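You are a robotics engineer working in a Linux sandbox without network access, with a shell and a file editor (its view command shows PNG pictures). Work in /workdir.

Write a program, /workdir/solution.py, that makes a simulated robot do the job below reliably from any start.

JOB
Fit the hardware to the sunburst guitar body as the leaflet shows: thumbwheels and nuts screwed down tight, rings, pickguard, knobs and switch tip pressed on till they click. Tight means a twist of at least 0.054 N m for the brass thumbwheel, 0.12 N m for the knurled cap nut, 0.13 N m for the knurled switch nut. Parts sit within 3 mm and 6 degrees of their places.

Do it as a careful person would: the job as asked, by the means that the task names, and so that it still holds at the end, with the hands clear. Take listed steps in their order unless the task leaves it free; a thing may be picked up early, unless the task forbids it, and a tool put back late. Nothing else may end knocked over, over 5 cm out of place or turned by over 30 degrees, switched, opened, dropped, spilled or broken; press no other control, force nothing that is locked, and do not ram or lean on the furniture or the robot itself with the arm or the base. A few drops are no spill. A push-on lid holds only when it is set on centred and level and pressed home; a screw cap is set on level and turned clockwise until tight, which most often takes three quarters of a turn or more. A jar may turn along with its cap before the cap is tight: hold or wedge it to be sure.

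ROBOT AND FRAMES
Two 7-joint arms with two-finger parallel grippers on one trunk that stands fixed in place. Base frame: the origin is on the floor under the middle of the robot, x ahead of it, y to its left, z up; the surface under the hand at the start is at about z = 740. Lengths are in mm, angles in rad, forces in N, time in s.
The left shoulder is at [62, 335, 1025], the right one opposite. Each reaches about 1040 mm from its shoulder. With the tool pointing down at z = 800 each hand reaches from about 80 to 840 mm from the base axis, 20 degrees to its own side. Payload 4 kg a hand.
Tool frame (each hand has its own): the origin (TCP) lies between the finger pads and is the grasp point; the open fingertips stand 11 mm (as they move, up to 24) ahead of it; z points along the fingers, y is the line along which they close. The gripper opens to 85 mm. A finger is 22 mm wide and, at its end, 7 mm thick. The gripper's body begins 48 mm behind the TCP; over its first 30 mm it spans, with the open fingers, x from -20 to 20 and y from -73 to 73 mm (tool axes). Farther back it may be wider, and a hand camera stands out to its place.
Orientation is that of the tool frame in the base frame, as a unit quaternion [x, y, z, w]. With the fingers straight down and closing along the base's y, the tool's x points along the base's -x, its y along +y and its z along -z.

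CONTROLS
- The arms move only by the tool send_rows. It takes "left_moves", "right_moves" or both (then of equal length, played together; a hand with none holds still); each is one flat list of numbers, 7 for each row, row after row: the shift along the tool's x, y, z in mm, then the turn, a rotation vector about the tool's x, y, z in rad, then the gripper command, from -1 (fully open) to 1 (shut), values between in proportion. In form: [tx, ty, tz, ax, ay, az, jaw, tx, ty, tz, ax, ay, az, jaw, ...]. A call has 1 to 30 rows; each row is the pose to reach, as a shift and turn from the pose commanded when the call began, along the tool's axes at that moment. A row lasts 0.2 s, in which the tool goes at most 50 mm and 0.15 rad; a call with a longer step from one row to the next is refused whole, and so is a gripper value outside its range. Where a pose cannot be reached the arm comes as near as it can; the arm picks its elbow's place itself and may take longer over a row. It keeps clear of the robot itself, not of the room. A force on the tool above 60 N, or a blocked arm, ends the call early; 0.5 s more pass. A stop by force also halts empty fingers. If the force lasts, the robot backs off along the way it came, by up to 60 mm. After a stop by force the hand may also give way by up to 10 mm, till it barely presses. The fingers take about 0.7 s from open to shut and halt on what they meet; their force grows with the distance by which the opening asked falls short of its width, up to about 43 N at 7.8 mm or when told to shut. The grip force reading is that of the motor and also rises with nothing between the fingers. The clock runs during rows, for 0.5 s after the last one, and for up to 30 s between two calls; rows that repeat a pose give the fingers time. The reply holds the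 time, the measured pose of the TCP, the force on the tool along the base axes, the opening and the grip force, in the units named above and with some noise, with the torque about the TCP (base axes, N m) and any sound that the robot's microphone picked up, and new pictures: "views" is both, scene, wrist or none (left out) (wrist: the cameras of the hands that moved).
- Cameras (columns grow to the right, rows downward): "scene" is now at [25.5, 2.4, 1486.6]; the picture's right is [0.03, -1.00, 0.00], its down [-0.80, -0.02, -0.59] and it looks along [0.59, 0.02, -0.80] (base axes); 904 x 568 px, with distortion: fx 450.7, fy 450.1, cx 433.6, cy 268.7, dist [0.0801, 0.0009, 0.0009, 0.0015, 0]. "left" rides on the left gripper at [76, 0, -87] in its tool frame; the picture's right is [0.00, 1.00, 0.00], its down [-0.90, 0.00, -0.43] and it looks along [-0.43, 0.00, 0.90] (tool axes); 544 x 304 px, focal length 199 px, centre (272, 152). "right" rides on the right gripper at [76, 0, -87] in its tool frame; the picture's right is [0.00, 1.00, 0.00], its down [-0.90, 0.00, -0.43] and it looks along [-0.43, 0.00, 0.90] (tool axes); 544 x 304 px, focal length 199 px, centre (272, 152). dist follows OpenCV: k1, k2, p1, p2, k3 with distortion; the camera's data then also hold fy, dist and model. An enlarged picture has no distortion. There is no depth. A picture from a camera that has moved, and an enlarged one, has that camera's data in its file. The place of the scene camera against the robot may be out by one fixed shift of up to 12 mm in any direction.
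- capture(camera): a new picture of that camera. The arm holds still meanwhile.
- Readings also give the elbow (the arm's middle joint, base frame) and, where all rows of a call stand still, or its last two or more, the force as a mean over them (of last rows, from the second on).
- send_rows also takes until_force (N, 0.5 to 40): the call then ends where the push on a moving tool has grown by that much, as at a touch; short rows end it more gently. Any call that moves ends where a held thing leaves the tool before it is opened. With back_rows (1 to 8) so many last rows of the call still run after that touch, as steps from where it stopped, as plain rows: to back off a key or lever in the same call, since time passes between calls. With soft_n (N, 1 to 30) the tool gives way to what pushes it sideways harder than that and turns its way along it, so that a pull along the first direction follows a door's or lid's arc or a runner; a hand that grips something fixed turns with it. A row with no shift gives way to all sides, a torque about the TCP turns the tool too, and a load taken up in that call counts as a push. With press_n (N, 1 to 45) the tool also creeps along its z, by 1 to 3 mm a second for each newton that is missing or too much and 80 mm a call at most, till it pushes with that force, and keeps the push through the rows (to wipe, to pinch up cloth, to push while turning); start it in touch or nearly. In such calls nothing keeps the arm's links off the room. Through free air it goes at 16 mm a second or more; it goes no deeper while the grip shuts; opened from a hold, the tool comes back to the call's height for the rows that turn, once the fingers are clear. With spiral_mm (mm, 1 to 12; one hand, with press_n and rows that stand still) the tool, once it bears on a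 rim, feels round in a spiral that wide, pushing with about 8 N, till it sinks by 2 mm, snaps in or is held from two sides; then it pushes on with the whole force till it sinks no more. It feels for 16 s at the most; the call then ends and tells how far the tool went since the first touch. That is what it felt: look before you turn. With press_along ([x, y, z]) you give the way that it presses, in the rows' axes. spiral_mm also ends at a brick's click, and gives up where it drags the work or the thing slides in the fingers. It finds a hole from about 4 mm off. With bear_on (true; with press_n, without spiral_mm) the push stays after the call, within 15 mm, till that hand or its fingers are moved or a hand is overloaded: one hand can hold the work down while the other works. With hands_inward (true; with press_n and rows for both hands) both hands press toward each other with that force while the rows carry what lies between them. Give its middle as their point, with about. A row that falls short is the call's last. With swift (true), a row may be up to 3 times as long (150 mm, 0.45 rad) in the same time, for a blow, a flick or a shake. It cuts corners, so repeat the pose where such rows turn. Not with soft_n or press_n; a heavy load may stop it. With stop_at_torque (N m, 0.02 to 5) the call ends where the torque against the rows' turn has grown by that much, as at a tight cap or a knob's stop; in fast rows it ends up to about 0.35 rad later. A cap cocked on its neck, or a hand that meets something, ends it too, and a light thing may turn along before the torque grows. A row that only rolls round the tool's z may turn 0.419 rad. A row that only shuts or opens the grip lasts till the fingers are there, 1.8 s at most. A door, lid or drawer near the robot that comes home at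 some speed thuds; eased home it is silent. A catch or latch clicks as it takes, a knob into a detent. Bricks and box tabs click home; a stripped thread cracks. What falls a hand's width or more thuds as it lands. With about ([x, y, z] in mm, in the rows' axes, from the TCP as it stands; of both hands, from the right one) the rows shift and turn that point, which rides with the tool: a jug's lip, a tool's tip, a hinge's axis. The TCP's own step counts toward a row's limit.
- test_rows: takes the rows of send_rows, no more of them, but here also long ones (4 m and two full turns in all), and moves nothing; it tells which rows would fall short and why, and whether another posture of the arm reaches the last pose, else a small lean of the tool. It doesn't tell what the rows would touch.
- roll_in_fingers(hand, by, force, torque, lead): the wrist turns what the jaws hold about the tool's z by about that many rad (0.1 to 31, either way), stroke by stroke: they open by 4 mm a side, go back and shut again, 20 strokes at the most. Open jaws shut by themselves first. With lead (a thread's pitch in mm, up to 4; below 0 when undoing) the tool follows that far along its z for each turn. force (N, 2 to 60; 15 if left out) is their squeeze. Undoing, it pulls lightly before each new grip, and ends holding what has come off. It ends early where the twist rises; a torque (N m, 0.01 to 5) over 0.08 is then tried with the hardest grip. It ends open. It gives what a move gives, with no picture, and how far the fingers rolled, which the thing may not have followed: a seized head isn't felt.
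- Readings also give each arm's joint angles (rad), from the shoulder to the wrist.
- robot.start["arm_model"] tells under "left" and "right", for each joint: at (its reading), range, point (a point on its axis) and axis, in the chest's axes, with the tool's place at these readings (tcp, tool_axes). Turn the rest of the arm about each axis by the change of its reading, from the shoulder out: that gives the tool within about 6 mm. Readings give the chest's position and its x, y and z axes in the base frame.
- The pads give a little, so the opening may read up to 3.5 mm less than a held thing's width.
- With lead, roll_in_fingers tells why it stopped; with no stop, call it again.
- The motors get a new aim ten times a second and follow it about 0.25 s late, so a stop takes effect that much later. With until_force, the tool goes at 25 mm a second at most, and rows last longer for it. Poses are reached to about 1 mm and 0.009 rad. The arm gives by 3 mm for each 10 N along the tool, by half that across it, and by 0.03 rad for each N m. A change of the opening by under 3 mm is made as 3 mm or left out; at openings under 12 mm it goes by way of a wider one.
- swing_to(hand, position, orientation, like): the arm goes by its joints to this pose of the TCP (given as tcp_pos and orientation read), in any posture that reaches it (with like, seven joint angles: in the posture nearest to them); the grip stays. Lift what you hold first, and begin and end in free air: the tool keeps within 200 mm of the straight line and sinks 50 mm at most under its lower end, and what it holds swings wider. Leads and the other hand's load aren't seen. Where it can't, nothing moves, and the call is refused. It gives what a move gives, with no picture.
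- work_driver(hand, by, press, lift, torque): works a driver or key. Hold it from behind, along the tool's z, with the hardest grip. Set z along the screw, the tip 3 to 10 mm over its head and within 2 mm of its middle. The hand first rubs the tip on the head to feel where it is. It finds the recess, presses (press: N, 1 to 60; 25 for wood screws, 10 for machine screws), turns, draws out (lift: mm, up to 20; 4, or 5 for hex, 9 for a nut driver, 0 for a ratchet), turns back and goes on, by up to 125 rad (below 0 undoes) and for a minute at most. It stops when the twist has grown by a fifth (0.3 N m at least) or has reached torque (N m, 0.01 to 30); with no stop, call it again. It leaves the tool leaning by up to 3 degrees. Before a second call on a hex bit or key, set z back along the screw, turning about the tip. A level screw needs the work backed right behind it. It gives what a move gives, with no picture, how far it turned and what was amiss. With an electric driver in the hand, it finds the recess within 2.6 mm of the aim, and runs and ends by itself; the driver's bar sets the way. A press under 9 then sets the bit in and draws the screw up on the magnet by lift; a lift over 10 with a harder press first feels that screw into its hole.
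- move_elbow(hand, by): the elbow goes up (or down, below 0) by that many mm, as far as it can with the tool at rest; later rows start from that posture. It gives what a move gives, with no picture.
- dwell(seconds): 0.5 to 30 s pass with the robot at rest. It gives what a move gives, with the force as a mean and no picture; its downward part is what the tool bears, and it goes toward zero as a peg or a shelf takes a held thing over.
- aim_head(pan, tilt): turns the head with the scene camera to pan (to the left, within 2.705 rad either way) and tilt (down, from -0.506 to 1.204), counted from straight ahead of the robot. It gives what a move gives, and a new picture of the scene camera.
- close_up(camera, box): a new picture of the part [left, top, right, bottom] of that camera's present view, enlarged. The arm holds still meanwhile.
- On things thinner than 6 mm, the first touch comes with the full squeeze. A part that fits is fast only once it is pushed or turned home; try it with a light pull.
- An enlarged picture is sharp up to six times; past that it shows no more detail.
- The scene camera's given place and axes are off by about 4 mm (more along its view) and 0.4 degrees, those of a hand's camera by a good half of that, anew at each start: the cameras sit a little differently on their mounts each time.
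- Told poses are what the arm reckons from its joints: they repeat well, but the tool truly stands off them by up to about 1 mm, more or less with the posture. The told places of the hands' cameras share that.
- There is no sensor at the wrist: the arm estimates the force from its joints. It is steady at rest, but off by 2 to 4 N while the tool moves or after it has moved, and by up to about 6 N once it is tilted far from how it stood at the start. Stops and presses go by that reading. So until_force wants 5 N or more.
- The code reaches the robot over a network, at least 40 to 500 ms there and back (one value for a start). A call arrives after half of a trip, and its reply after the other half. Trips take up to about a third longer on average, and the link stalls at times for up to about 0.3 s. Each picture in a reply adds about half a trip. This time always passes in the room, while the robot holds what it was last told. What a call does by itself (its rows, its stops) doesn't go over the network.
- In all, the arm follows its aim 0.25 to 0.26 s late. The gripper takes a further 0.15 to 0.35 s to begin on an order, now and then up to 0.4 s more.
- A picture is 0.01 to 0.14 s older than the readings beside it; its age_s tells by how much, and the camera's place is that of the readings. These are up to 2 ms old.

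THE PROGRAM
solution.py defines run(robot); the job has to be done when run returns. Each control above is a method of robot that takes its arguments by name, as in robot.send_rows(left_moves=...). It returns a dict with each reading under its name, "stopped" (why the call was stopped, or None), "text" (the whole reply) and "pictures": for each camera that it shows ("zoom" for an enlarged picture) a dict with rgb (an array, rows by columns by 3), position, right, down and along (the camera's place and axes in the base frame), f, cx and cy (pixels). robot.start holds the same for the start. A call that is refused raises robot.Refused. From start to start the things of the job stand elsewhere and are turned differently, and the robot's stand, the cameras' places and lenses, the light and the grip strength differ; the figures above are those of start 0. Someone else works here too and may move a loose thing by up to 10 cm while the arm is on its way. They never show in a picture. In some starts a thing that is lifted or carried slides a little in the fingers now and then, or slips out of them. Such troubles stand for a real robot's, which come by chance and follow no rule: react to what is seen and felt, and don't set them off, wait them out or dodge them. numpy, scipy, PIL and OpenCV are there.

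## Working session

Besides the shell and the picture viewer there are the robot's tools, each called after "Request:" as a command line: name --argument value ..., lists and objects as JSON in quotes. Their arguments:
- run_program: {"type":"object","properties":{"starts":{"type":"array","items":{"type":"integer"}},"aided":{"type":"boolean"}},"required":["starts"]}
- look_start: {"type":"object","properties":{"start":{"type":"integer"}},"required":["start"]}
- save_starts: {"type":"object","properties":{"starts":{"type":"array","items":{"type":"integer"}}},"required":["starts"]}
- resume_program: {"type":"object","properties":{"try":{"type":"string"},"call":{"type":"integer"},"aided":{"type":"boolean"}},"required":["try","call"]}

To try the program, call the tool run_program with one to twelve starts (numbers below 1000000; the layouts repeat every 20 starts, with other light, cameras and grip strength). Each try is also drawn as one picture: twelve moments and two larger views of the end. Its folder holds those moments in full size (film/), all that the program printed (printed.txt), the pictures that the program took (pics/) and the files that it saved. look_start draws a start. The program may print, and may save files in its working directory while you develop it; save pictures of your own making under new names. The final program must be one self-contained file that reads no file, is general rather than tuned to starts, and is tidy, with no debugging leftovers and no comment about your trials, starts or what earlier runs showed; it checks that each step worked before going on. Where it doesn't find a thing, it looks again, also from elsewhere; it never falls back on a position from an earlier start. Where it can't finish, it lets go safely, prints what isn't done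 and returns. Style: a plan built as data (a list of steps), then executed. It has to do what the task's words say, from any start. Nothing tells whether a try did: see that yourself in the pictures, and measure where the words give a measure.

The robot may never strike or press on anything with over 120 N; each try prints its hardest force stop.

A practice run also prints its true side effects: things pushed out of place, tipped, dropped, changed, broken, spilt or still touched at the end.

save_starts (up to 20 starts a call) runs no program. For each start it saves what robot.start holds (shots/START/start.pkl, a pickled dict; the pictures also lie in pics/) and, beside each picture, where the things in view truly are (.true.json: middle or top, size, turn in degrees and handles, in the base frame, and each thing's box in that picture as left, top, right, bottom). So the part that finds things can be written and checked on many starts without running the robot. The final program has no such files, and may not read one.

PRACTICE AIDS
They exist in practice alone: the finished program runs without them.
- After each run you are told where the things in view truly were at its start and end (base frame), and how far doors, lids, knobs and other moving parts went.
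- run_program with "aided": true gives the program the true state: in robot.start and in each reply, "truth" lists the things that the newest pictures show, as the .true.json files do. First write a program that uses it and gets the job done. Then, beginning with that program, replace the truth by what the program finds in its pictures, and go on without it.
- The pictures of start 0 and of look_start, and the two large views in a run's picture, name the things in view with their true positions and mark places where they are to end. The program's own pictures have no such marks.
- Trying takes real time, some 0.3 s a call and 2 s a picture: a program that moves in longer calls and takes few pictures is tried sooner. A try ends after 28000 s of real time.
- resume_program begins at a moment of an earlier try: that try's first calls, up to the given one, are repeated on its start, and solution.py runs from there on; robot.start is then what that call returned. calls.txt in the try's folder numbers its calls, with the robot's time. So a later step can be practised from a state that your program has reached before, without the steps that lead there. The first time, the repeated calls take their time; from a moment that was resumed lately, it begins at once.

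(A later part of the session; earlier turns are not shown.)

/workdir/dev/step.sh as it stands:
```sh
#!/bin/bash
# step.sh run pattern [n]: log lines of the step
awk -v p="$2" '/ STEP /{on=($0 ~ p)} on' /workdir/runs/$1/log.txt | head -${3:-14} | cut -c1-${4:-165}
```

Request:
run_program --starts '[14,4,7,12,16,6,18,11,2,15,17,8]' --aided true

```text
start 14: the program ran to its end; ended at 850 s after 393 calls; force stops 0; side effects: none; picture: runs/023_start14/film.png
truly, at the start (base frame, mm): chrome pickup middle [322.0, 418.0, 752.0], turned -169.0 degrees; chrome pickup middle [366.0, 320.0, 759.0], turned 88.0 degrees; saddle bridge middle [589.0, -298.0, 755.0], turned 12.0 degrees; tailpiece bar middle [697.0, -319.0, 746.0], turned 134.0 degrees; switch washer middle [460.0, -275.0, 756.0], turned -90.0 degrees; pickup ring middle [542.0, 489.0, 752.0], turned -97.0 degrees; pickup ring middle [518.0, 325.0, 752.0], turned -81.0 degrees; black pickguard middle [649.0, 387.0, 757.0], turned -91.0 degrees; brass thumbwheel middle [400.0, -320.0, 757.0], turned -90.0 degrees; knurled cap nut middle [622.0, -220.0, 746.0], turned -148.0 degrees; brass thumbwheel middle [400.0, -265.0, 757.0], turned -90.0 degrees; knurled cap nut middle [554.0, -387.0, 754.0], turned -167.0 degrees; gold volume knob middle [536.0, -442.0, 748.0], turned 23.0 degrees; gold volume knob middle [470.0, -456.0, 748.0], turned 137.0 degrees; black tone knob middle [259.0, -225.0, 748.0], turned -59.0 degrees; knurled switch nut middle [460.0, -330.0, 758.0], turned -90.0 degrees
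truly, at the end (base frame, mm): chrome pickup middle [452.0, 47.0, 786.0], turned 90.0 degrees; chrome pickup middle [453.0, -47.0, 786.0], turned 90.0 degrees; saddle bridge middle [589.0, -298.0, 755.0], turned 12.0 degrees; tailpiece bar middle [697.0, -319.0, 746.0], turned 134.0 degrees; switch washer middle [539.0, -115.0, 786.0], turned -29.0 degrees; pickup ring middle [542.0, 489.0, 752.0], turned -97.0 degrees; pickup ring middle [453.0, 47.0, 790.0], turned -89.0 degrees; black pickguard middle [649.0, 387.0, 757.0], turned -91.0 degrees; brass thumbwheel middle [400.0, -320.0, 757.0], turned -90.0 degrees; knurled cap nut middle [622.0, -220.0, 746.0], turned -148.0 degrees; brass thumbwheel middle [400.0, -265.0, 757.0], turned -90.0 degrees; knurled cap nut middle [554.0, -387.0, 754.0], turned -167.0 degrees; gold volume knob middle [536.0, -442.0, 748.0], turned 23.0 degrees; gold volume knob middle [470.0, -456.0, 748.0], turned 137.0 degrees; black tone knob middle [259.0, -225.0, 748.0], turned -59.0 degrees; knurled switch nut middle [460.0, -330.0, 758.0], turned -90.0 degrees
pickup: DEV drop near [ -0.  47. 100.]
pickup: DEV drop near [ -15. -103.  145.]
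switch washer: DEV drop near [  86. -115.  114.]
switch washer: the switch washer could not be brought to its seat
switch washer: no way to take hold of the switch washer
switch washer: the switch washer could not be brought to its seat
switch washer: the switch washer could not be brought to its seat
pickup ring: DEV drop near [-15. 109. 145.]
Stopped: dev limit. Not fitted: thumbwheel, thumbwheel, tailpiece, bridge, cap nut, cap nut, pickup ring, pickguard, black knob, gold knob, gold knob, switch nut, switch tip.

start 4: the program ran to its end; ended at 441 s after 212 calls; force stops 0; side effects: none; picture: runs/023_start4/film.png
truly, at the start (base frame, mm): chrome pickup middle [785.0, 223.0, 752.0], turned 167.0 degrees; chrome pickup middle [545.0, 410.0, 752.0], turned 86.0 degrees; saddle bridge middle [669.0, -369.0, 755.0], turned 127.0 degrees; tailpiece bar middle [801.0, -374.0, 746.0], turned 132.0 degrees; switch washer middle [560.0, -375.0, 756.0], turned -90.0 degrees; pickup ring middle [581.0, 310.0, 752.0], turned -70.0 degrees; pickup ring middle [457.0, 349.0, 752.0], turned 8.0 degrees; black pickguard middle [676.0, 272.0, 757.0], turned -90.0 degrees; brass thumbwheel middle [500.0, -420.0, 757.0], turned -90.0 degrees; knurled cap nut middle [426.0, -565.0, 746.0], turned 131.0 degrees; brass thumbwheel middle [500.0, -365.0, 757.0], turned -90.0 degrees; knurled cap nut middle [480.0, -317.0, 748.0], turned 2.0 degrees; gold volume knob middle [515.0, -566.0, 748.0], turned 5.0 degrees; gold volume knob middle [684.0, -484.0, 756.0], turned -93.0 degrees; black tone knob middle [400.0, -519.0, 752.0], turned -2.0 degrees; knurled switch nut middle [560.0, -430.0, 758.0], turned -90.0 degrees
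truly, at the end (base frame, mm): chrome pickup middle [785.0, 223.0, 752.0], turned 167.0 degrees; chrome pickup middle [545.0, 410.0, 752.0], turned 86.0 degrees; saddle bridge middle [669.0, -369.0, 755.0], turned 127.0 degrees; tailpiece bar middle [554.0, 52.0, 793.0], turned -90.0 degrees; switch washer middle [639.0, -215.0, 786.0], turned -60.0 degrees; pickup ring middle [581.0, 310.0, 752.0], turned -70.0 degrees; pickup ring middle [457.0, 349.0, 752.0], turned 8.0 degrees; black pickguard middle [676.0, 272.0, 757.0], turned -90.0 degrees; brass thumbwheel middle [500.0, -420.0, 757.0], turned -90.0 degrees; knurled cap nut middle [426.0, -565.0, 746.0], turned 131.0 degrees; brass thumbwheel middle [516.0, 1.0, 795.0], turned -36.0 degrees; knurled cap nut middle [480.0, -317.0, 748.0], turned 2.0 degrees; gold volume knob middle [515.0, -566.0, 748.0], turned 5.0 degrees; gold volume knob middle [684.0, -484.0, 756.0], turned -93.0 degrees; black tone knob middle [452.0, 77.0, 796.0], turned 75.0 degrees; knurled switch nut middle [560.0, -430.0, 758.0], turned -90.0 degrees
thumbwheel: DEV drop near [-85.  90. 149.]
tailpiece: DEV drop near [ 22. -15. 141.]
black knob: DEV drop near [-102.  177.  106.]
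Stopped: dev limit. Not fitted: thumbwheel, bridge, cap nut, cap nut, pickup, pickup, pickup ring, pickup ring, pickguard, gold knob, gold knob, switch nut, switch tip.

start 7: the program ran to its end; ended at 923 s after 341 calls; force stops 0; side effects: none; picture: runs/023_start7/film.png
truly, at the start (base frame, mm): chrome pickup middle [491.0, 478.0, 760.0], turned 46.0 degrees; chrome pickup middle [543.0, 302.0, 760.0], turned -23.0 degrees; saddle bridge middle [697.0, -384.0, 755.0], turned 5.0 degrees; tailpiece bar middle [883.0, -218.0, 746.0], turned -89.0 degrees; switch washer middle [660.0, -275.0, 756.0], turned -90.0 degrees; pickup ring middle [663.0, 461.0, 752.0], turned 37.0 degrees; pickup ring middle [647.0, 337.0, 752.0], turned -92.0 degrees; black pickguard middle [759.0, 375.0, 757.0], turned -92.0 degrees; brass thumbwheel middle [600.0, -320.0, 757.0], turned -90.0 degrees; knurled cap nut middle [486.0, -385.0, 746.0], turned -117.0 degrees; brass thumbwheel middle [600.0, -265.0, 757.0], turned -90.0 degrees; knurled cap nut middle [918.0, -297.0, 746.0], turned 4.0 degrees; gold volume knob middle [470.0, -333.0, 748.0], turned 160.0 degrees; gold volume knob middle [632.0, -433.0, 748.0], turned -162.0 degrees; black tone knob middle [503.0, -482.0, 748.0], turned 76.0 degrees; knurled switch nut middle [660.0, -330.0, 758.0], turned -90.0 degrees
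truly, at the end (base frame, mm): chrome pickup middle [491.0, 478.0, 760.0], turned 46.0 degrees; chrome pickup middle [543.0, 302.0, 760.0], turned -23.0 degrees; saddle bridge middle [648.0, 136.0, 791.0], turned -95.0 degrees; tailpiece bar middle [883.0, -218.0, 746.0], turned -89.0 degrees; switch washer middle [739.0, -114.0, 786.0], turned -75.0 degrees; pickup ring middle [663.0, 461.0, 752.0], turned 37.0 degrees; pickup ring middle [647.0, 337.0, 752.0], turned -92.0 degrees; black pickguard middle [576.0, -46.0, 794.0], turned -90.0 degrees; brass thumbwheel middle [600.0, -320.0, 757.0], turned -90.0 degrees; knurled cap nut middle [611.0, 151.0, 811.0], turned -55.0 degrees; brass thumbwheel middle [600.0, -265.0, 757.0], turned -90.0 degrees; knurled cap nut middle [918.0, -294.0, 746.0], turned -4.0 degrees; gold volume knob middle [470.0, -333.0, 748.0], turned 160.0 degrees; gold volume knob middle [632.0, -433.0, 748.0], turned -162.0 degrees; black tone knob middle [503.0, -482.0, 748.0], turned 76.0 degrees; knurled switch nut middle [660.0, -330.0, 758.0], turned -90.0 degrees
bridge: DEV drop near [ -2. 101. 114.]
bridge: send_rows was refused: row 17 steps farther than a row can; nothing moved
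While getting clear: the bridge slipped from the fingers
bridge: send_rows was refused: row 8 steps farther than a row can; nothing moved
bridge: send_rows was refused: row 13 steps farther than a row can; nothing moved
bridge: send_rows was refused: row 12 steps farther than a row can; nothing moved
cap nut: the cap nut slipped from the fingers
cap nut: DEV drop near [-29.  98. 165.]
cap nut: the cap nut slipped from the fingers
pickguard: DEV drop near [-135.  -65.  149.]
Stopped: dev limit. Not fitted: thumbwheel, thumbwheel, tailpiece, cap nut, pickup, pickup, pickup ring, pickup ring, black knob, gold knob, gold knob, switch nut, switch tip.

start 12: the program ran to its end; ended at 372 s after 190 calls; force stops 0; side effects: none; picture: runs/023_start12/film.png
truly, at the start (base frame, mm): chrome pickup middle [372.0, 315.0, 760.0], turned -15.0 degrees; chrome pickup middle [450.0, 416.0, 752.0], turned -27.0 degrees; saddle bridge middle [711.0, -478.0, 747.0], turned -171.0 degrees; tailpiece bar middle [638.0, -460.0, 754.0], turned 48.0 degrees; switch washer middle [510.0, -375.0, 756.0], turned -90.0 degrees; pickup ring middle [358.0, 200.0, 752.0], turned 111.0 degrees; pickup ring middle [495.0, 201.0, 752.0], turned 41.0 degrees; black pickguard middle [626.0, 272.0, 757.0], turned -90.0 degrees; brass thumbwheel middle [450.0, -420.0, 757.0], turned -90.0 degrees; knurled cap nut middle [372.0, -321.0, 746.0], turned -109.0 degrees; brass thumbwheel middle [450.0, -365.0, 757.0], turned -90.0 degrees; knurled cap nut middle [653.0, -396.0, 754.0], turned -69.0 degrees; gold volume knob middle [529.0, -564.0, 748.0], turned 121.0 degrees; gold volume knob middle [310.0, -196.0, 748.0], turned 156.0 degrees; black tone knob middle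 [429.0, -555.0, 748.0], turned -16.0 degrees; knurled switch nut middle [510.0, -430.0, 758.0], turned -90.0 degrees
truly, at the end (base frame, mm): chrome pickup middle [503.0, -53.0, 786.0], turned -90.0 degrees; chrome pickup middle [450.0, 416.0, 752.0], turned -27.0 degrees; saddle bridge middle [711.0, -478.0, 747.0], turned -171.0 degrees; tailpiece bar middle [638.0, -460.0, 754.0], turned 48.0 degrees; switch washer middle [587.0, -215.0, 786.0], turned -76.0 degrees; pickup ring middle [502.0, -53.0, 790.0], turned 90.0 degrees; pickup ring middle [495.0, 201.0, 752.0], turned 41.0 degrees; black pickguard middle [626.0, 272.0, 757.0], turned -90.0 degrees; brass thumbwheel middle [450.0, -420.0, 757.0], turned -90.0 degrees; knurled cap nut middle [372.0, -321.0, 746.0], turned -109.0 degrees; brass thumbwheel middle [450.0, -365.0, 757.0], turned -90.0 degrees; knurled cap nut middle [653.0, -396.0, 754.0], turned -69.0 degrees; gold volume knob middle [529.0, -564.0, 748.0], turned 121.0 degrees; gold volume knob middle [310.0, -196.0, 748.0], turned 156.0 degrees; black tone knob middle [429.0, -555.0, 748.0], turned -16.0 degrees; knurled switch nut middle [587.0, -216.0, 796.0], turned -75.0 degrees
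pickup: DEV drop near [-15. -10. 145.]
pickup ring: DEV drop near [ -0.  47. 103.]
Stopped: dev limit. Not fitted: thumbwheel, thumbwheel, tailpiece, bridge, cap nut, cap nut, pickup, pickup ring, pickguard, black knob, gold knob, gold knob, switch tip.

start 16: the program ran to its end; ended at 940 s after 432 calls; force stops 0; side effects: none; picture: runs/023_start16/film.png
truly, at the start (base frame, mm): chrome pickup middle [400.0, 402.0, 752.0], turned 101.0 degrees; chrome pickup middle [422.0, 282.0, 760.0], turned -166.0 degrees; saddle bridge middle [746.0, -420.0, 752.0], turned 74.0 degrees; tailpiece bar middle [494.0, -581.0, 746.0], turned -46.0 degrees; switch washer middle [560.0, -375.0, 756.0], turned -90.0 degrees; pickup ring middle [576.0, 404.0, 744.0], turned -96.0 degrees; pickup ring middle [798.0, 246.0, 744.0], turned -39.0 degrees; black pickguard middle [676.0, 272.0, 757.0], turned -90.0 degrees; brass thumbwheel middle [500.0, -420.0, 757.0], turned -90.0 degrees; knurled cap nut middle [741.0, -333.0, 746.0], turned 51.0 degrees; brass thumbwheel middle [500.0, -365.0, 757.0], turned -90.0 degrees; knurled cap nut middle [657.0, -478.0, 754.0], turned 60.0 degrees; gold volume knob middle [411.0, -317.0, 753.0], turned 2.0 degrees; gold volume knob middle [368.0, -470.0, 748.0], turned -171.0 degrees; black tone knob middle [606.0, -443.0, 756.0], turned -105.0 degrees; knurled switch nut middle [560.0, -430.0, 758.0], turned -90.0 degrees
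truly, at the end (base frame, mm): chrome pickup middle [400.0, 402.0, 752.0], turned 101.0 degrees; chrome pickup middle [422.0, 282.0, 760.0], turned -166.0 degrees; saddle bridge middle [554.0, 1.0, 795.0], turned -90.0 degrees; tailpiece bar middle [494.0, -581.0, 746.0], turned -46.0 degrees; switch washer middle [678.0, -141.0, 744.0], turned 38.0 degrees; pickup ring middle [576.0, 404.0, 744.0], turned -96.0 degrees; pickup ring middle [798.0, 246.0, 744.0], turned -39.0 degrees; black pickguard middle [676.0, 272.0, 757.0], turned -90.0 degrees; brass thumbwheel middle [500.0, -420.0, 757.0], turned -90.0 degrees; knurled cap nut middle [741.0, -333.0, 746.0], turned 51.0 degrees; brass thumbwheel middle [500.0, -365.0, 757.0], turned -90.0 degrees; knurled cap nut middle [657.0, -478.0, 754.0], turned 60.0 degrees; gold volume knob middle [440.0, 21.0, 796.0], turned -126.0 degrees; gold volume knob middle [368.0, -470.0, 748.0], turned -171.0 degrees; black tone knob middle [606.0, -443.0, 756.0], turned -105.0 degrees; knurled switch nut middle [560.0, -430.0, 758.0], turned -90.0 degrees
bridge: DEV drop near [ 21.  57. 148.]
switch washer: DEV drop near [126. -75. 146.]
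switch washer: the switch washer was not found
switch washer: the switch washer was not found
gold knob: DEV drop near [-168.  138.  149.]
switch tip: DEV drop near [  48. -141.  167.]
Stopped: dev limit. Not fitted: thumbwheel, thumbwheel, tailpiece, cap nut, cap nut, pickup, pickup, pickup ring, pickup ring, pickguard, black knob, gold knob, switch nut.

start 6: the program ran to its end; ended at 866 s after 365 calls; force stops 0; side effects: none; picture: runs/023_start6/film.png
truly, at the start (base frame, mm): chrome pickup middle [410.0, 308.0, 760.0], turned -147.0 degrees; chrome pickup middle [496.0, 167.0, 758.0], turned 92.0 degrees; saddle bridge middle [407.0, -365.0, 755.0], turned -39.0 degrees; tailpiece bar middle [830.0, -366.0, 746.0], turned 154.0 degrees; switch washer middle [560.0, -375.0, 756.0], turned -90.0 degrees; pickup ring middle [439.0, 413.0, 744.0], turned 107.0 degrees; pickup ring middle [560.0, 276.0, 752.0], turned 146.0 degrees; black pickguard middle [676.0, 272.0, 757.0], turned -90.0 degrees; brass thumbwheel middle [500.0, -420.0, 757.0], turned -90.0 degrees; knurled cap nut middle [495.0, -590.0, 746.0], turned -7.0 degrees; brass thumbwheel middle [500.0, -365.0, 757.0], turned -90.0 degrees; knurled cap nut middle [662.0, -422.0, 754.0], turned 55.0 degrees; gold volume knob middle [548.0, -587.0, 748.0], turned 87.0 degrees; gold volume knob middle [391.0, -442.0, 752.0], turned -170.0 degrees; black tone knob middle [652.0, -576.0, 748.0], turned -4.0 degrees; knurled switch nut middle [560.0, -430.0, 758.0], turned -90.0 degrees
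truly, at the end (base frame, mm): chrome pickup middle [410.0, 308.0, 760.0], turned -147.0 degrees; chrome pickup middle [496.0, 167.0, 758.0], turned 92.0 degrees; saddle bridge middle [407.0, -365.0, 755.0], turned -39.0 degrees; tailpiece bar middle [550.0, 50.0, 793.0], turned -89.0 degrees; switch washer middle [564.0, -226.0, 775.0], turned -68.0 degrees; pickup ring middle [439.0, 413.0, 744.0], turned 107.0 degrees; pickup ring middle [560.0, 276.0, 752.0], turned 146.0 degrees; black pickguard middle [476.0, -148.0, 794.0], turned -89.0 degrees; brass thumbwheel middle [500.0, -420.0, 757.0], turned -90.0 degrees; knurled cap nut middle [539.0, -548.0, 746.0], turned -14.0 degrees; brass thumbwheel middle [500.0, -365.0, 757.0], turned -90.0 degrees; knurled cap nut middle [592.0, 50.0, 811.0], turned 79.0 degrees; gold volume knob middle [548.0, -587.0, 748.0], turned 87.0 degrees; gold volume knob middle [391.0, -442.0, 752.0], turned -170.0 degrees; black tone knob middle [652.0, -576.0, 748.0], turned -4.0 degrees; knurled switch nut middle [560.0, -430.0, 758.0], turned -90.0 degrees
tailpiece: DEV drop near [ 21.  54. 149.]
switch washer: DEV drop near [114. -66. 145.]
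switch washer: no way to take hold of the switch washer
switch washer: no way to take hold of the switch washer
switch washer: the fingers did not close on the switch washer
switch washer: no way to take up the switch washer
switch washer: no way to take up the switch washer
switch washer: no way to take up the switch washer
switch washer: no way to take up the switch washer
switch washer: no way to take up the switch washer
switch washer: no way to take up the switch washer
switch washer: no way to take up the switch washer
switch washer: no way to take up the switch washer
cap nut: DEV drop near [ 15. 192. 167.]
cap nut: the cap nut is no longer where it was
cap nut: the fingers did not close on the cap nut
Stopped: dev limit. Not fitted: thumbwheel, thumbwheel, bridge, cap nut, pickup, pickup, pickup ring, pickup ring, black knob, gold knob, gold knob, switch nut, switch tip.

start 18: the program ran to its end; ended at 535 s after 250 calls; force stops 0; side effects: none; picture: runs/023_start18/film.png
truly, at the start (base frame, mm): chrome pickup middle [470.0, 506.0, 752.0], turned -85.0 degrees; chrome pickup middle [491.0, 301.0, 760.0], turned -73.0 degrees; saddle bridge middle [485.0, -476.0, 747.0], turned 31.0 degrees; tailpiece bar middle [735.0, -390.0, 752.0], turned 68.0 degrees; switch washer middle [560.0, -275.0, 756.0], turned -90.0 degrees; pickup ring middle [784.0, 319.0, 744.0], turned 146.0 degrees; pickup ring middle [588.0, 348.0, 752.0], turned 90.0 degrees; black pickguard middle [676.0, 372.0, 757.0], turned -90.0 degrees; brass thumbwheel middle [500.0, -320.0, 757.0], turned -90.0 degrees; knurled cap nut middle [605.0, -368.0, 754.0], turned 177.0 degrees; brass thumbwheel middle [500.0, -265.0, 757.0], turned -90.0 degrees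; knurled cap nut middle [818.0, -241.0, 746.0], turned 111.0 degrees; gold volume knob middle [600.0, -451.0, 748.0], turned -21.0 degrees; gold volume knob middle [369.0, -333.0, 748.0], turned 139.0 degrees; black tone knob middle [425.0, -452.0, 748.0], turned -110.0 degrees; knurled switch nut middle [560.0, -330.0, 758.0], turned -90.0 degrees
truly, at the end (base frame, mm): chrome pickup middle [553.0, -47.0, 786.0], turned -90.0 degrees; chrome pickup middle [491.0, 301.0, 760.0], turned -73.0 degrees; saddle bridge middle [485.0, -476.0, 747.0], turned 31.0 degrees; tailpiece bar middle [735.0, -390.0, 752.0], turned 68.0 degrees; switch washer middle [639.0, -114.0, 786.0], turned -75.0 degrees; pickup ring middle [784.0, 319.0, 744.0], turned 146.0 degrees; pickup ring middle [588.0, 348.0, 752.0], turned 90.0 degrees; black pickguard middle [676.0, 372.0, 757.0], turned -90.0 degrees; brass thumbwheel middle [500.0, -320.0, 757.0], turned -90.0 degrees; knurled cap nut middle [605.0, -368.0, 754.0], turned 177.0 degrees; brass thumbwheel middle [590.0, 101.0, 795.0], turned -71.0 degrees; knurled cap nut middle [818.0, -241.0, 746.0], turned 111.0 degrees; gold volume knob middle [455.0, 65.0, 796.0], turned 15.0 degrees; gold volume knob middle [369.0, -333.0, 748.0], turned 139.0 degrees; black tone knob middle [425.0, -452.0, 748.0], turned -110.0 degrees; knurled switch nut middle [560.0, -330.0, 758.0], turned -90.0 degrees
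thumbwheel: DEV drop near [-11.  90. 149.]
gold knob: DEV drop near [-99.  65. 107.]
switch tip: DEV drop near [ 55. -79. 166.]
Stopped: dev limit. Not fitted: thumbwheel, tailpiece, bridge, cap nut, cap nut, pickup, pickup ring, pickup ring, pickguard, black knob, gold knob, switch nut.

start 11: the program ran to its end; ended at 774 s after 323 calls; force stops 0; side effects: none; picture: runs/023_start11/film.png
truly, at the start (base frame, mm): chrome pickup middle [299.0, 487.0, 757.0], turned 64.0 degrees; chrome pickup middle [370.0, 373.0, 760.0], turned 5.0 degrees; saddle bridge middle [466.0, -448.0, 747.0], turned 104.0 degrees; tailpiece bar middle [587.0, -362.0, 754.0], turned -1.0 degrees; switch washer middle [460.0, -275.0, 756.0], turned -90.0 degrees; pickup ring middle [460.0, 503.0, 749.0], turned 5.0 degrees; pickup ring middle [459.0, 304.0, 752.0], turned -107.0 degrees; black pickguard middle [576.0, 372.0, 757.0], turned -90.0 degrees; brass thumbwheel middle [400.0, -320.0, 757.0], turned -90.0 degrees; knurled cap nut middle [346.0, -482.0, 746.0], turned -77.0 degrees; brass thumbwheel middle [400.0, -265.0, 757.0], turned -90.0 degrees; knurled cap nut middle [684.0, -329.0, 746.0], turned 45.0 degrees; gold volume knob middle [301.0, -274.0, 756.0], turned 75.0 degrees; gold volume knob middle [266.0, -97.0, 748.0], turned -121.0 degrees; black tone knob middle [388.0, -465.0, 748.0], turned -15.0 degrees; knurled switch nut middle [460.0, -330.0, 758.0], turned -90.0 degrees
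truly, at the end (base frame, mm): chrome pickup middle [299.0, 487.0, 757.0], turned 64.0 degrees; chrome pickup middle [370.0, 373.0, 760.0], turned 5.0 degrees; saddle bridge middle [454.0, 101.0, 795.0], turned 90.0 degrees; tailpiece bar middle [587.0, -362.0, 754.0], turned -1.0 degrees; switch washer middle [539.0, -115.0, 786.0], turned 142.0 degrees; pickup ring middle [460.0, 503.0, 749.0], turned 5.0 degrees; pickup ring middle [453.0, -47.0, 790.0], turned -90.0 degrees; black pickguard middle [576.0, 372.0, 757.0], turned -90.0 degrees; brass thumbwheel middle [400.0, -320.0, 757.0], turned -90.0 degrees; knurled cap nut middle [400.0, 152.0, 792.0], turned -23.0 degrees; brass thumbwheel middle [400.0, -265.0, 757.0], turned -90.0 degrees; knurled cap nut middle [684.0, -329.0, 746.0], turned 45.0 degrees; gold volume knob middle [301.0, -274.0, 756.0], turned 75.0 degrees; gold volume knob middle [266.0, -97.0, 748.0], turned -121.0 degrees; black tone knob middle [388.0, -465.0, 748.0], turned -15.0 degrees; knurled switch nut middle [460.0, -330.0, 758.0], turned -90.0 degrees
switch washer: DEV drop near [  86. -115.  113.]
switch washer: no way to take hold of the switch washer
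switch washer: no way to take hold of the switch washer
switch washer: no way to take hold of the switch washer
switch washer: no way to take hold of the switch washer
switch washer: no way to take hold of the switch washer
switch washer: no way to take hold of the switch washer
cap nut: DEV drop near [-67. 191. 166.]
cap nut: the cap nut slipped from the fingers
pickup ring: DEV drop near [-15.  14. 146.]
Stopped: dev limit. Not fitted: thumbwheel, thumbwheel, tailpiece, cap nut, pickup, pickup, pickup ring, pickguard, black knob, gold knob, gold knob, switch nut, switch tip.

start 2: the program ran to its end; ended at 562 s after 273 calls; force stops 0; side effects: none; picture: runs/023_start2/film.png
truly, at the start (base frame, mm): chrome pickup middle [408.0, 346.0, 760.0], turned -84.0 degrees; chrome pickup middle [544.0, 456.0, 757.0], turned -160.0 degrees; saddle bridge middle [782.0, -367.0, 747.0], turned 18.0 degrees; tailpiece bar middle [675.0, -509.0, 746.0], turned -60.0 degrees; switch washer middle [560.0, -325.0, 756.0], turned -90.0 degrees; pickup ring middle [558.0, 328.0, 752.0], turned 36.0 degrees; pickup ring middle [422.0, 448.0, 749.0], turned -179.0 degrees; black pickguard middle [653.0, 336.0, 757.0], turned -86.0 degrees; brass thumbwheel middle [500.0, -370.0, 757.0], turned -90.0 degrees; knurled cap nut middle [699.0, -269.0, 746.0], turned -35.0 degrees; brass thumbwheel middle [500.0, -315.0, 757.0], turned -90.0 degrees; knurled cap nut middle [367.0, -234.0, 746.0], turned 104.0 degrees; gold volume knob middle [681.0, -313.0, 756.0], turned 40.0 degrees; gold volume knob middle [414.0, -352.0, 756.0], turned -179.0 degrees; black tone knob middle [455.0, -528.0, 748.0], turned 124.0 degrees; knurled switch nut middle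 [560.0, -380.0, 758.0], turned -90.0 degrees
truly, at the end (base frame, mm): chrome pickup middle [401.0, 341.0, 760.0], turned -85.0 degrees; chrome pickup middle [552.0, -5.0, 786.0], turned 90.0 degrees; saddle bridge middle [782.0, -367.0, 747.0], turned 18.0 degrees; tailpiece bar middle [675.0, -509.0, 746.0], turned -60.0 degrees; switch washer middle [637.0, -168.0, 786.0], turned -76.0 degrees; pickup ring middle [558.0, 328.0, 752.0], turned 36.0 degrees; pickup ring middle [422.0, 448.0, 749.0], turned -179.0 degrees; black pickguard middle [653.0, 336.0, 757.0], turned -86.0 degrees; brass thumbwheel middle [514.0, 49.0, 795.0], turned -54.0 degrees; knurled cap nut middle [699.0, -269.0, 746.0], turned -35.0 degrees; brass thumbwheel middle [435.0, -80.0, 745.0], turned 52.0 degrees; knurled cap nut middle [367.0, -234.0, 746.0], turned 104.0 degrees; gold volume knob middle [681.0, -313.0, 756.0], turned 40.0 degrees; gold volume knob middle [414.0, -352.0, 756.0], turned -179.0 degrees; black tone knob middle [450.0, 125.0, 796.0], turned -163.0 degrees; knurled switch nut middle [637.0, -168.0, 790.0], turned 149.0 degrees
thumbwheel: DEV drop near [-86.  91. 149.]
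thumbwheel: no way to take hold of the thumbwheel
pickup: the pickup slipped from the fingers
pickup: DEV drop near [-16. 103. 146.]
switch nut: DEV drop near [  86. -116.  114.]
Stopped: dev limit. Not fitted: thumbwheel, tailpiece, bridge, cap nut, cap nut, pickup, pickup ring, pickup ring, pickguard, gold knob, gold knob, switch tip.

start 15: the program ran to its end; ended at 726 s after 302 calls; force stops 0; side effects: none; picture: runs/023_start15/film.png
truly, at the start (base frame, mm): chrome pickup middle [631.0, 213.0, 760.0], turned 180.0 degrees; chrome pickup middle [601.0, 352.0, 756.0], turned -164.0 degrees; saddle bridge middle [832.0, -403.0, 747.0], turned -5.0 degrees; tailpiece bar middle [655.0, -605.0, 746.0], turned -131.0 degrees; switch washer middle [660.0, -425.0, 756.0], turned -90.0 degrees; pickup ring middle [694.0, 365.0, 744.0], turned -103.0 degrees; pickup ring middle [861.0, 166.0, 748.0], turned 37.0 degrees; black pickguard middle [776.0, 222.0, 757.0], turned -90.0 degrees; brass thumbwheel middle [600.0, -470.0, 757.0], turned -90.0 degrees; knurled cap nut middle [758.0, -531.0, 754.0], turned 18.0 degrees; brass thumbwheel middle [600.0, -415.0, 757.0], turned -90.0 degrees; knurled cap nut middle [492.0, -643.0, 746.0], turned -35.0 degrees; gold volume knob middle [564.0, -610.0, 748.0], turned -68.0 degrees; gold volume knob middle [550.0, -566.0, 753.0], turned -179.0 degrees; black tone knob middle [480.0, -407.0, 748.0], turned 79.0 degrees; knurled switch nut middle [660.0, -480.0, 758.0], turned -90.0 degrees
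truly, at the end (base frame, mm): chrome pickup middle [653.0, -102.0, 786.0], turned 90.0 degrees; chrome pickup middle [601.0, 352.0, 756.0], turned -164.0 degrees; saddle bridge middle [832.0, -403.0, 747.0], turned -5.0 degrees; tailpiece bar middle [655.0, -605.0, 746.0], turned -131.0 degrees; switch washer middle [738.0, -265.0, 786.0], turned -60.0 degrees; pickup ring middle [694.0, 365.0, 744.0], turned -103.0 degrees; pickup ring middle [653.0, -102.0, 790.0], turned 91.0 degrees; black pickguard middle [576.0, -196.0, 794.0], turned -90.0 degrees; brass thumbwheel middle [600.0, -470.0, 757.0], turned -90.0 degrees; knurled cap nut middle [758.0, -531.0, 754.0], turned 18.0 degrees; brass thumbwheel middle [600.0, -415.0, 757.0], turned -90.0 degrees; knurled cap nut middle [492.0, -643.0, 746.0], turned -35.0 degrees; gold volume knob middle [564.0, -610.0, 748.0], turned -68.0 degrees; gold volume knob middle [550.0, -566.0, 753.0], turned -179.0 degrees; black tone knob middle [480.0, -407.0, 748.0], turned 79.0 degrees; knurled switch nut middle [660.0, -480.0, 758.0], turned -90.0 degrees
pickup: DEV drop near [-21. -10. 144.]
pickup ring: DEV drop near [-17.  47. 103.]
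pickguard: DEV drop near [-13. -24. 145.]
Stopped: dev limit. Not fitted: thumbwheel, thumbwheel, tailpiece, bridge, cap nut, cap nut, pickup, pickup ring, black knob, gold knob, gold knob, switch nut.

start 17: the program ran to its end; ended at 961 s after 497 calls; force stops 0; side effects: none; picture: runs/023_start17/film.png
truly, at the start (base frame, mm): chrome pickup middle [602.0, 300.0, 760.0], turned -15.0 degrees; chrome pickup middle [513.0, 274.0, 760.0], turned 0.0 degrees; saddle bridge middle [689.0, -372.0, 747.0], turned 86.0 degrees; tailpiece bar middle [747.0, -560.0, 754.0], turned 77.0 degrees; switch washer middle [669.0, -429.0, 756.0], turned -91.0 degrees; pickup ring middle [703.0, 341.0, 750.0], turned 14.0 degrees; pickup ring middle [658.0, 125.0, 751.0], turned 87.0 degrees; black pickguard middle [780.0, 224.0, 757.0], turned -89.0 degrees; brass thumbwheel middle [608.0, -473.0, 757.0], turned -91.0 degrees; knurled cap nut middle [826.0, -451.0, 754.0], turned -17.0 degrees; brass thumbwheel middle [609.0, -418.0, 757.0], turned -91.0 degrees; knurled cap nut middle [734.0, -421.0, 754.0], turned -72.0 degrees; gold volume knob middle [570.0, -536.0, 756.0], turned -14.0 degrees; gold volume knob middle [664.0, -628.0, 748.0], turned -49.0 degrees; black tone knob middle [485.0, -421.0, 748.0], turned -50.0 degrees; knurled switch nut middle [668.0, -484.0, 758.0], turned -91.0 degrees
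truly, at the end (base frame, mm): chrome pickup middle [602.0, 300.0, 760.0], turned -15.0 degrees; chrome pickup middle [513.0, 274.0, 760.0], turned 0.0 degrees; saddle bridge middle [653.0, -49.0, 795.0], turned 90.0 degrees; tailpiece bar middle [653.0, 0.0, 793.0], turned 90.0 degrees; switch washer middle [670.0, -104.0, 775.0], turned 67.0 degrees; pickup ring middle [703.0, 341.0, 750.0], turned 14.0 degrees; pickup ring middle [658.0, 125.0, 751.0], turned 87.0 degrees; black pickguard middle [780.0, 224.0, 757.0], turned -89.0 degrees; brass thumbwheel middle [608.0, -473.0, 757.0], turned -91.0 degrees; knurled cap nut middle [826.0, -451.0, 754.0], turned -17.0 degrees; brass thumbwheel middle [609.0, -418.0, 757.0], turned -91.0 degrees; knurled cap nut middle [692.0, 25.0, 791.0], turned 30.0 degrees; gold volume knob middle [540.0, -29.0, 796.0], turned 30.0 degrees; gold volume knob middle [139.0, 72.0, 58.0], turned -63.0 degrees; black tone knob middle [485.0, -421.0, 748.0], turned -50.0 degrees; knurled switch nut middle [668.0, -484.0, 758.0], turned -91.0 degrees
tailpiece: DEV drop near [-20. 198. 149.]
switch washer: DEV drop near [  86. -115.  114.]
switch washer: no way to take up the switch washer
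switch washer: no way to take up the switch washer
switch washer: no way to take up the switch washer
switch washer: no way to take up the switch washer
switch washer: no way to take up the switch washer
switch washer: no way to take up the switch washer
switch washer: no way to take hold of the switch washer
switch washer: no way to take up the switch washer
switch washer: no way to take up the switch washer
switch washer: no way to take up the switch washer
switch washer: no way to take up the switch washer
switch washer: no way to take up the switch washer
switch washer: no way to take up the switch washer
switch washer: no way to take up the switch washer
switch washer: no way to take up the switch washer
switch washer: no way to take up the switch washer
switch washer: no way to take up the switch washer
bridge: DEV drop near [-15.  57. 162.]
cap nut: DEV drop near [ 37. 147. 114.]
gold knob: DEV drop near [-151.  157.  151.]
Stopped: dev limit. Not fitted: thumbwheel, thumbwheel, cap nut, pickup, pickup, pickup ring, pickup ring, pickguard, black knob, gold knob, switch nut, switch tip.

start 8: the program ran to its end; ended at 844 s after 383 calls; force stops 0; side effects: none; picture: runs/023_start8/film.png
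truly, at the start (base frame, mm): chrome pickup middle [459.0, 361.0, 760.0], turned 82.0 degrees; chrome pickup middle [437.0, 191.0, 760.0], turned -17.0 degrees; saddle bridge middle [464.0, -575.0, 747.0], turned 51.0 degrees; tailpiece bar middle [612.0, -390.0, 754.0], turned 7.0 degrees; switch washer middle [560.0, -375.0, 756.0], turned -90.0 degrees; pickup ring middle [551.0, 233.0, 752.0], turned 102.0 degrees; pickup ring middle [615.0, 404.0, 744.0], turned 81.0 degrees; black pickguard middle [676.0, 272.0, 757.0], turned -90.0 degrees; brass thumbwheel middle [500.0, -420.0, 757.0], turned -90.0 degrees; knurled cap nut middle [839.0, -388.0, 746.0], turned -20.0 degrees; brass thumbwheel middle [500.0, -365.0, 757.0], turned -90.0 degrees; knurled cap nut middle [671.0, -486.0, 754.0], turned -53.0 degrees; gold volume knob middle [741.0, -562.0, 748.0], turned -110.0 degrees; gold volume knob middle [440.0, -466.0, 756.0], turned 165.0 degrees; black tone knob middle [537.0, -530.0, 748.0], turned 86.0 degrees; knurled switch nut middle [560.0, -430.0, 758.0], turned -90.0 degrees
truly, at the end (base frame, mm): chrome pickup middle [553.0, -147.0, 786.0], turned 91.0 degrees; chrome pickup middle [437.0, 191.0, 760.0], turned -17.0 degrees; saddle bridge middle [464.0, -575.0, 747.0], turned 51.0 degrees; tailpiece bar middle [612.0, -390.0, 754.0], turned 7.0 degrees; switch washer middle [560.0, -375.0, 756.0], turned -90.0 degrees; pickup ring middle [551.0, 233.0, 752.0], turned 102.0 degrees; pickup ring middle [615.0, 404.0, 744.0], turned 81.0 degrees; black pickguard middle [475.0, -147.0, 794.0], turned -90.0 degrees; brass thumbwheel middle [500.0, -420.0, 757.0], turned -90.0 degrees; knurled cap nut middle [839.0, -388.0, 746.0], turned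 -20.0 degrees; brass thumbwheel middle [500.0, -365.0, 757.0], turned -90.0 degrees; knurled cap nut middle [510.0, 50.0, 811.0], turned 7.0 degrees; gold volume knob middle [741.0, -562.0, 748.0], turned -110.0 degrees; gold volume knob middle [440.0, -466.0, 756.0], turned 165.0 degrees; black tone knob middle [450.0, 76.0, 796.0], turned 158.0 degrees; knurled switch nut middle [560.0, -430.0, 758.0], turned -90.0 degrees
pickguard: DEV drop near [-75. -51.  98.]
black knob: DEV drop near [ -51. -113.  118.]
switch tip: DEV drop near [ 118. -171.  151.]
switch tip: the fingers did not close on the switch tip
switch tip: the switch tip is no longer where it was
switch tip: the switch tip is no longer where it was
Stopped: dev limit. Not fitted: thumbwheel, thumbwheel, tailpiece, bridge, cap nut, pickup, pickup ring, pickup ring, gold knob, gold knob, switch washer, switch nut.
```

```bash
cd /workdir/dev; for s in 14 4 7 12 16 6 18 11 2 15 17 8; do echo -n "$s: "; grep RESULT ../runs/023_start$s/log.txt | cut -d' ' -f4- | tr '\n' ';'; tail -1 ../runs/023_start$s/log.txt | grep -o "real.*"; done; ./step.sh 023_start7 'bridge' 40 200 | grep -E "locate|plan|TROUB" | cut -c1-170 | head -14
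```

```text
14: ok pickup 113;ok pickup 117;FAILED switch washer;ok pickup ring 97;real 1184
4: ok thumbwheel 110;ok switch washer 50;ok tailpiece 105;ok black knob 106;real 667
7: FAILED bridge;ok switch washer 51;ok cap nut 201;ok pickguard 130;real 1556
12: ok pickup 109;ok switch washer 46;ok pickup ring 103;ok switch nut 50;real 567
16: ok bridge 107;FAILED switch washer;ok gold knob 125;ok switch tip 123;real 1590
6: ok tailpiece 125;FAILED switch washer;ok cap nut 188;ok pickguard 50;real 1328
18: ok thumbwheel 111;ok switch washer 50;ok pickup 50;ok gold knob 103;ok switch tip 152;real 816
11: ok bridge 53;ok switch washer 408;ok cap nut 154;ok pickup ring 95;real 1440
2: ok thumbwheel 152;ok switch washer 46;ok pickup 134;ok black knob 44;ok switch nut 124;real 1027
15: ok pickup 101;ok switch washer 46;ok pickup ring 107;ok pickguard 354;ok switch tip 52;real 1387
17: ok tailpiece 106;FAILED switch washer;ok bridge 85;ok cap nut 134;ok gold knob 154;real 1552
8: ok cap nut 58;ok pickup 48;ok pickguard 158;ok black knob 92;FAILED switch tip;real 1446
[26 75s]    locate bridge [ 697.4 -383.2  748. ] t0 off [ 4. -2.  0.] sup 0.74 2s
[26 75s]    plan direct right cost 0.62 w 13/4 tips [0.  0.2 2.5] pitch 6 pick tilt 6 2s
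[40 107s] !! TROUBLE DEV drop near [ -2. 101. 114.]
[54 140s]    locate bridge [652.7 134.7 785. ] t0 off [ 9. -4. -0.] sup 0.30 12s
[58 151s]    locate bridge [652.9 141.2 790.5] t88 off [ 9. -4. -1.] sup 0.50 65s
[58 151s]    plan RELAY [-105.7 -162.8   40. ] t50 right cost 3.94 w 13/4 tips [  0.1 -19.9   6.6] pitch 90 pick tilt 20 32s
[69 208s] !! TROUBLE send_rows was refused: row 17 steps farther than a row can; nothing moved
[73 215s] !! TROUBLE the bridge slipped from the fingers
[87 247s]    locate bridge [653.3 137.6 787. ] t35 off [10. -5.  1.] sup 0.41 7s
[91 258s]    locate bridge [652.3 141.4 793.4] t99 off [ 9. -4.  1.] sup 0.50 84s
[91 258s]    plan RELAY [-107.8 -159.2   43.6] t58 right cost 3.96 w 13/4 tips [-2.4  4.4  6.6] pitch 90 pick tilt 33 33s
[102 316s] !! TROUBLE send_rows was refused: row 8 steps farther than a row can; nothing moved
[118 347s]    locate bridge [647.4 135.  785.7] t18 off [-5. -2. -1.] sup 0.36 13s
[122 359s]    locate bridge [647.1 142.6 791.2] t87 off [-5.  1. -1.] sup 0.51 91s
```

```bash
cd /workdir/dev; f(){ echo "== $1"; ./step.sh 023_start$1 "$2" 200 200 | sed -n '/DEV drop/,$p' | grep -E "locate|plan|TROUB|until6|spot_parts $3" | cut -d' ' -f1,3- | sed 's/switch //; s/  */ /g; s/!! TROUBLE/!!/' | cut -c1-110 | head -$4; }; f 14 washer washe 14; f 11 washer washe 9; f 17 washer washe 6; f 6 washer washe 14;  f 16 washer washe 8
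```

```text
== 14
[155 !! DEV drop near [ 86. -115. 114.]
[166 spot_parts washe[ 87 -116] 3s
[171 locate washer [ 539.3 -115.1 785.2] t0 off [-0. 1. 0.] sup 0.61 7s
[183 locate washer [ 539.1 -115.1 785. ] t0 off [-12. -0. -0.] sup 0.67 7s
[196 locate washer [ 538.5 -115.1 784.5] t2 off [ 8. 8. -1.] sup 0.73 6s
[208 locate washer [ 538.6 -115.1 784.3] t3 off [ 6. 10. -1.] sup 0.70 12s
[215 !! the washer could not be brought to its seat
[227 locate washer [ 538.7 -115.1 784.8] t4 off [ 7. 10. -1.] sup 0.69 8s
[227 !! no way to take hold of the washer
[238 locate washer [ 538.9 -115.2 784.9] t0 off [ 0. -0. -1.] sup 0.69 11s
[250 locate washer [ 538.7 -114.7 784.8] t0 off [ 6. 10. -0.] sup 0.70 13s
[262 locate washer [ 538.9 -115.2 784. ] t1 off [ 3. 11. -1.] sup 0.70 4s
[274 locate washer [ 538.8 -115.1 785. ] t0 off [ 4. 11. -0.] sup 0.68 7s
[281 !! the washer could not be brought to its seat
== 11
[70 !! DEV drop near [ 86. -115. 113.]
[81 spot_parts washe[ 85 -75] 3s
[85 locate washer [537.5 -74.8 785.2] t0 off [-1. 0. 0.] sup 0.84 9s
[89 r until6 [568.6 -87. 809.2] F [1.6, 0.5, 0.2] w 16.30 el 1294 ['stop 14 : the force on the tool changed by
[97 locate washer [484. -53.8 784.7] t0 off [ 6. -3. -1.] sup 0.76 7s
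[97 !! no way to take hold of the washer
[108 locate washer [483.9 -53.7 785. ] t0 off [-0. 0. 0.] sup 0.80 6s
[108 !! no way to take hold of the washer
[119 locate washer [484.1 -53.6 785. ] t0 off [ 0. 0. -0.] sup 0.80 10s
== 17
[95 !! DEV drop near [ 86. -115. 114.]
[106 spot_parts washe[ 92 -76] 4s
[110 locate washer [ 744.4 -225.9 785. ] t0 off [-1. -0. -0.] sup 0.84 4s
[122 locate washer [ 669.6 -103. 773.6] t3 off [ 1. 10. -11.] sup 0.61 8s
[122 !! no way to take up the washer
[134 locate washer [ 669.4 -103.4 773.7] t3 off [-0. -0. -1.] sup 0.59 8s
== 6
[91 !! DEV drop near [114. -66. 145.]
[103 spot_parts washe[ 57 -139] 3s
[107 locate washer [ 610.7 -238. 785.2] t0 off [0. 1. 0.] sup 0.86 7s
[111 r until6 [ 643.3 -244.2 808.9] F [-1.1, -1.5, 2.1] w 17.30 el 1279 ['stop 15 : the force on the tool chan
[119 locate washer [ 561.9 -232.2 774.2] t4 off [-10. -2. -11.] sup 0.69 9s
[119 !! no way to take hold of the washer
[130 locate washer [ 561.7 -232.4 773.2] t3 off [-0. -0. -2.] sup 0.73 7s
[130 !! no way to take hold of the washer
[141 locate washer [ 562.7 -232.3 775.8] t5 off [1. 0. 1.] sup 0.67 12s
[141 plan direct right cost 1.92 w 34/2 tips [-0. -7.7 -0.5] pitch 6 pick tilt 1 31s
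[146 r until6 [ 556.1 -230.8 796.9] F [1.0, -1.6, 5.0] w 38.10 el 1318 ['stop 27 : the force on the tool chang
[147 !! the fingers did not close on the washer
[159 locate washer [ 564.5 -225.2 773.9] t0 off [ 2. 7. -2.] sup 0.45 8s
[163 locate washer [ 564.6 -225.1 773.7] t0 off [ 2. 7. -2.] sup 0.51 27s
== 16
[92 !! DEV drop near [126. -75. 146.]
[103 spot_parts washe[ 46 -175] 2s
[107 locate washer [ 583.9 -264. 821.5] t75 off [-15. 12. 78.] sup 0.18 4s
[112 locate washer [ 600.4 -270.3 784.9] t0 off [ 1. 5. 42.] sup 0.14 13s
[115 spot_parts washe[ 157 -139] 2s
[119 locate washer [ 719.7 -254.7 821.7] t94 off [ 10. -16. 78.] sup 0.26 10s
[123 locate washer [ 713.8 -258.1 756.6] t91 off [ 5. -19. 13.] sup 0.20 15s
[126 spot_parts washe[281 367] 3s
```

```bash
cd /workdir/dev; f(){ echo "== $1"; ./step.sh 023_start$1 "$2" 200 200 | sed -n '/DEV drop/,$p' | grep -E "locate|plan|TROUB|until7|press9|refit" | cut -d' ' -f1,3- | sed 's/switch //; s/  */ /g; s/!! TROUBLE/!!/' | cut -c1-110 | head -$3; }; f 8 'switch tip' 22; f 17 'cap nut' 9; f 6 'cap nut' 10; f 11 'cap nut' 13; f 15 pickguard 12; f 2 thumbwheel 3
```

```text
== 8
[211 !! DEV drop near [ 118. -171. 151.]
[226 locate tip [ 710.3 -235.8 740. ] t0 off [ 5. -3. -3.] sup 0.11 7s
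[230 locate tip [ 693.4 -235.7 740. ] t0 off [-12. -2. -3.] sup 0.08 24s
[237 locate tip [ 547.2 -265.4 793.8] t61 off [ 1. -1. 46.] sup 0.22 13s
[241 locate tip [ 536.3 -267.3 774.1] t0 off [-2. -3. 31.] sup 0.09 30s
[248 locate tip [ 504.4 -371. 752.5] t72 off [ 4. -0. -1.] sup 0.23 2s
[252 locate tip [ 503.8 -364.8 748.1] t0 off [ 4. -2. 0.] sup 0.15 4s
[260 locate tip [ 736. -557.7 740.1] t0 off [ 5. -3. 0.] sup 0.12 1s
[264 locate tip [ 745.2 -563.7 746.7] t90 off [ 6. -11. -2.] sup 0.16 3s
[271 locate tip [ 745.9 -567.4 740. ] t0 off [-3. 3. 0.] sup 0.17 1s
[275 locate tip [ 745.9 -567.5 739.9] t0 off [-3. 3. -0.] sup 0.14 3s
[286 locate tip [ 555.8 -430.1 750.6] t24 off [ 0. -1. 2.] sup 0.44 2s
[286 plan direct right cost 0.55 w 12/4 tips [ 0. -1.8 3.3] pitch 6 pick tilt 18 3s
[292 !! the fingers did not close on the tip
[304 locate tip [ 555.6 -430. 750.4] t26 off [-0. 0. -0.] sup 0.48 2s
[304 plan direct right cost 0.62 w 12/4 tips [0. 0.2 8.1] pitch 6 pick tilt 21 2s
[307 !! the tip is no longer where it was
[319 locate tip [ 557.1 -427.7 749.2] t18 off [ 0. 1. -1.] sup 0.45 1s
[323 locate tip [ 557.4 -434. 749.5] t27 off [ 0. -1. -1.] sup 0.39 3s
[330 locate tip [ 848.2 -388.3 746. ] t88 off [-4. 4. -2.] sup 0.27 1s
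[334 locate tip [ 847.5 -391.6 745.6] t88 off [-2. 5. -3.] sup 0.25 2s
[341 locate tip [ 497. -364.4 748.1] t0 off [-2. 0. 0.] sup 0.15 1s
== 17
[378 !! DEV drop near [ 37. 147. 114.]
[393 locate cap nut [736.3 -4.3 791.2] t77 off [-1. -0. 2.] sup 0.35 3s
[397 locate cap nut [736. -8.9 785.1] t0 off [-3. 1. 0.] sup 0.35 10s
[397 locate washer [736. -9.9 797.1] t0 off [-3. -0. 7.] sup 0.16 0s
[397 locate nut [735.8 -7.4 784.7] t0 off [-3. 3. -3.] sup 0.26 0s
[397 plan direct right cost 0.56 w 16/4 tips [0. 0.2 2.9] pitch 6 pick tilt 6 0s
[410 refit_held d [ 0.04 -0.63 -0. ] turn [0. 0. 0.] sup 0.32 0s
[415 r until7 [692.2 0.2 833.3] F [-1.3, 0.3, 2.2] w 15.20 el 1201 ['stop 8 : the force on the tool changed by
[416 r press9 [681.7 15.7 824.2] F [0.8, -1.9, 2.3] w 15.20 el 1204 ['the right : [-10.4, 15.3, -9.2]', 'stop 
== 6
[265 !! DEV drop near [ 15. 192. 167.]
[280 locate cap nut [576.5 57. 798.5] t3 off [-8. -4. 14.] sup 0.65 5s
[280 plan direct right cost 0.22 w 16/4 tips [ 0. -2.5 2.1] pitch 0 pick tilt 3 1s
[284 !! the cap nut is no longer where it was
[296 locate cap nut [ 495.3 -590.2 740. ] t0 off [ 1. -2. 0.] sup 0.59 2s
[296 plan direct right cost 0.40 w 16/4 tips [0. 5. 2.1] pitch 0 pick tilt 0 1s
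[302 !! the fingers did not close on the cap nut
[314 locate cap nut [577.4 57.3 799.5] t3 off [0. 0. 0.] sup 0.55 3s
[314 plan direct right cost 0.23 w 16/4 tips [ 0. -0. 2.9] pitch 0 pick tilt 3 1s
[327 refit_held d [-0.02 -0.51 0. ] turn [ 0. -0.1 -0. ] sup 0.61 0s
== 11
[203 !! DEV drop near [-67. 191. 166.]
[219 locate cap nut [384.1 196.5 784.9] t0 off [ 4. 0. -0.] sup 0.51 6s
[219 plan direct left cost 0.14 w 16/4 tips [ 0. -0. 2.1] pitch 0 pick tilt 0 0s
[230 !! the cap nut slipped from the fingers
[245 locate cap nut [435.4 137. 788. ] t3 off [-1. 0. 3.] sup 0.45 5s
[245 locate washer [433.7 135.9 797. ] t0 off [-3. -1. 7.] sup 0.09 0s
[245 locate nut [436.2 135.1 785.1] t0 off [-0. -2. -3.] sup 0.19 0s
[245 plan direct right cost 0.11 w 16/4 tips [ 0. -2.5 -0.1] pitch 0 pick tilt 3 0s
[259 refit_held d [0.26 4.33 2.24] turn [12.2 0. 0. ] sup 0.51 0s
[264 r until7 [411.8 151.3 834.9] F [1.3, -0.3, 1.1] w 15.20 el 1228 ['stop 5 : the force on the tool changed 
[265 r press9 [404.1 152.4 814.5] F [-1.1, -1.3, 1.5] w 15.20 el 1223 ['the right : [-7.5, 1.2, -19.9]', 'stop
== 15
[236 !! DEV drop near [-13. -24. 145.]
[250 locate pickguard [ 637.9 -190. 789.5] t6 off [-5. 1. 16.] sup 0.64 3s
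[250 plan direct right cost 0.12 w 45/4 tips [ 0. -0. -2.8] pitch 0 pick tilt 6 0s
[263 refit_held d [ 0.38 -0.35 -0. ] turn [ 0. -0. 0.1] sup 0.71 0s
[268 r until7 [ 579. -197.8 814.8] F [-0.3, -1.7, 2.0] w 44.80 el 1319 
== 2
[37 !! DEV drop near [-86. 91. 149.]
[52 locate thumbwheel [434.1 -80.6 743. ] t0 off [1. 0. 0.] sup 0.53 13s
[52 !! no way to take hold of the thumbwheel
```

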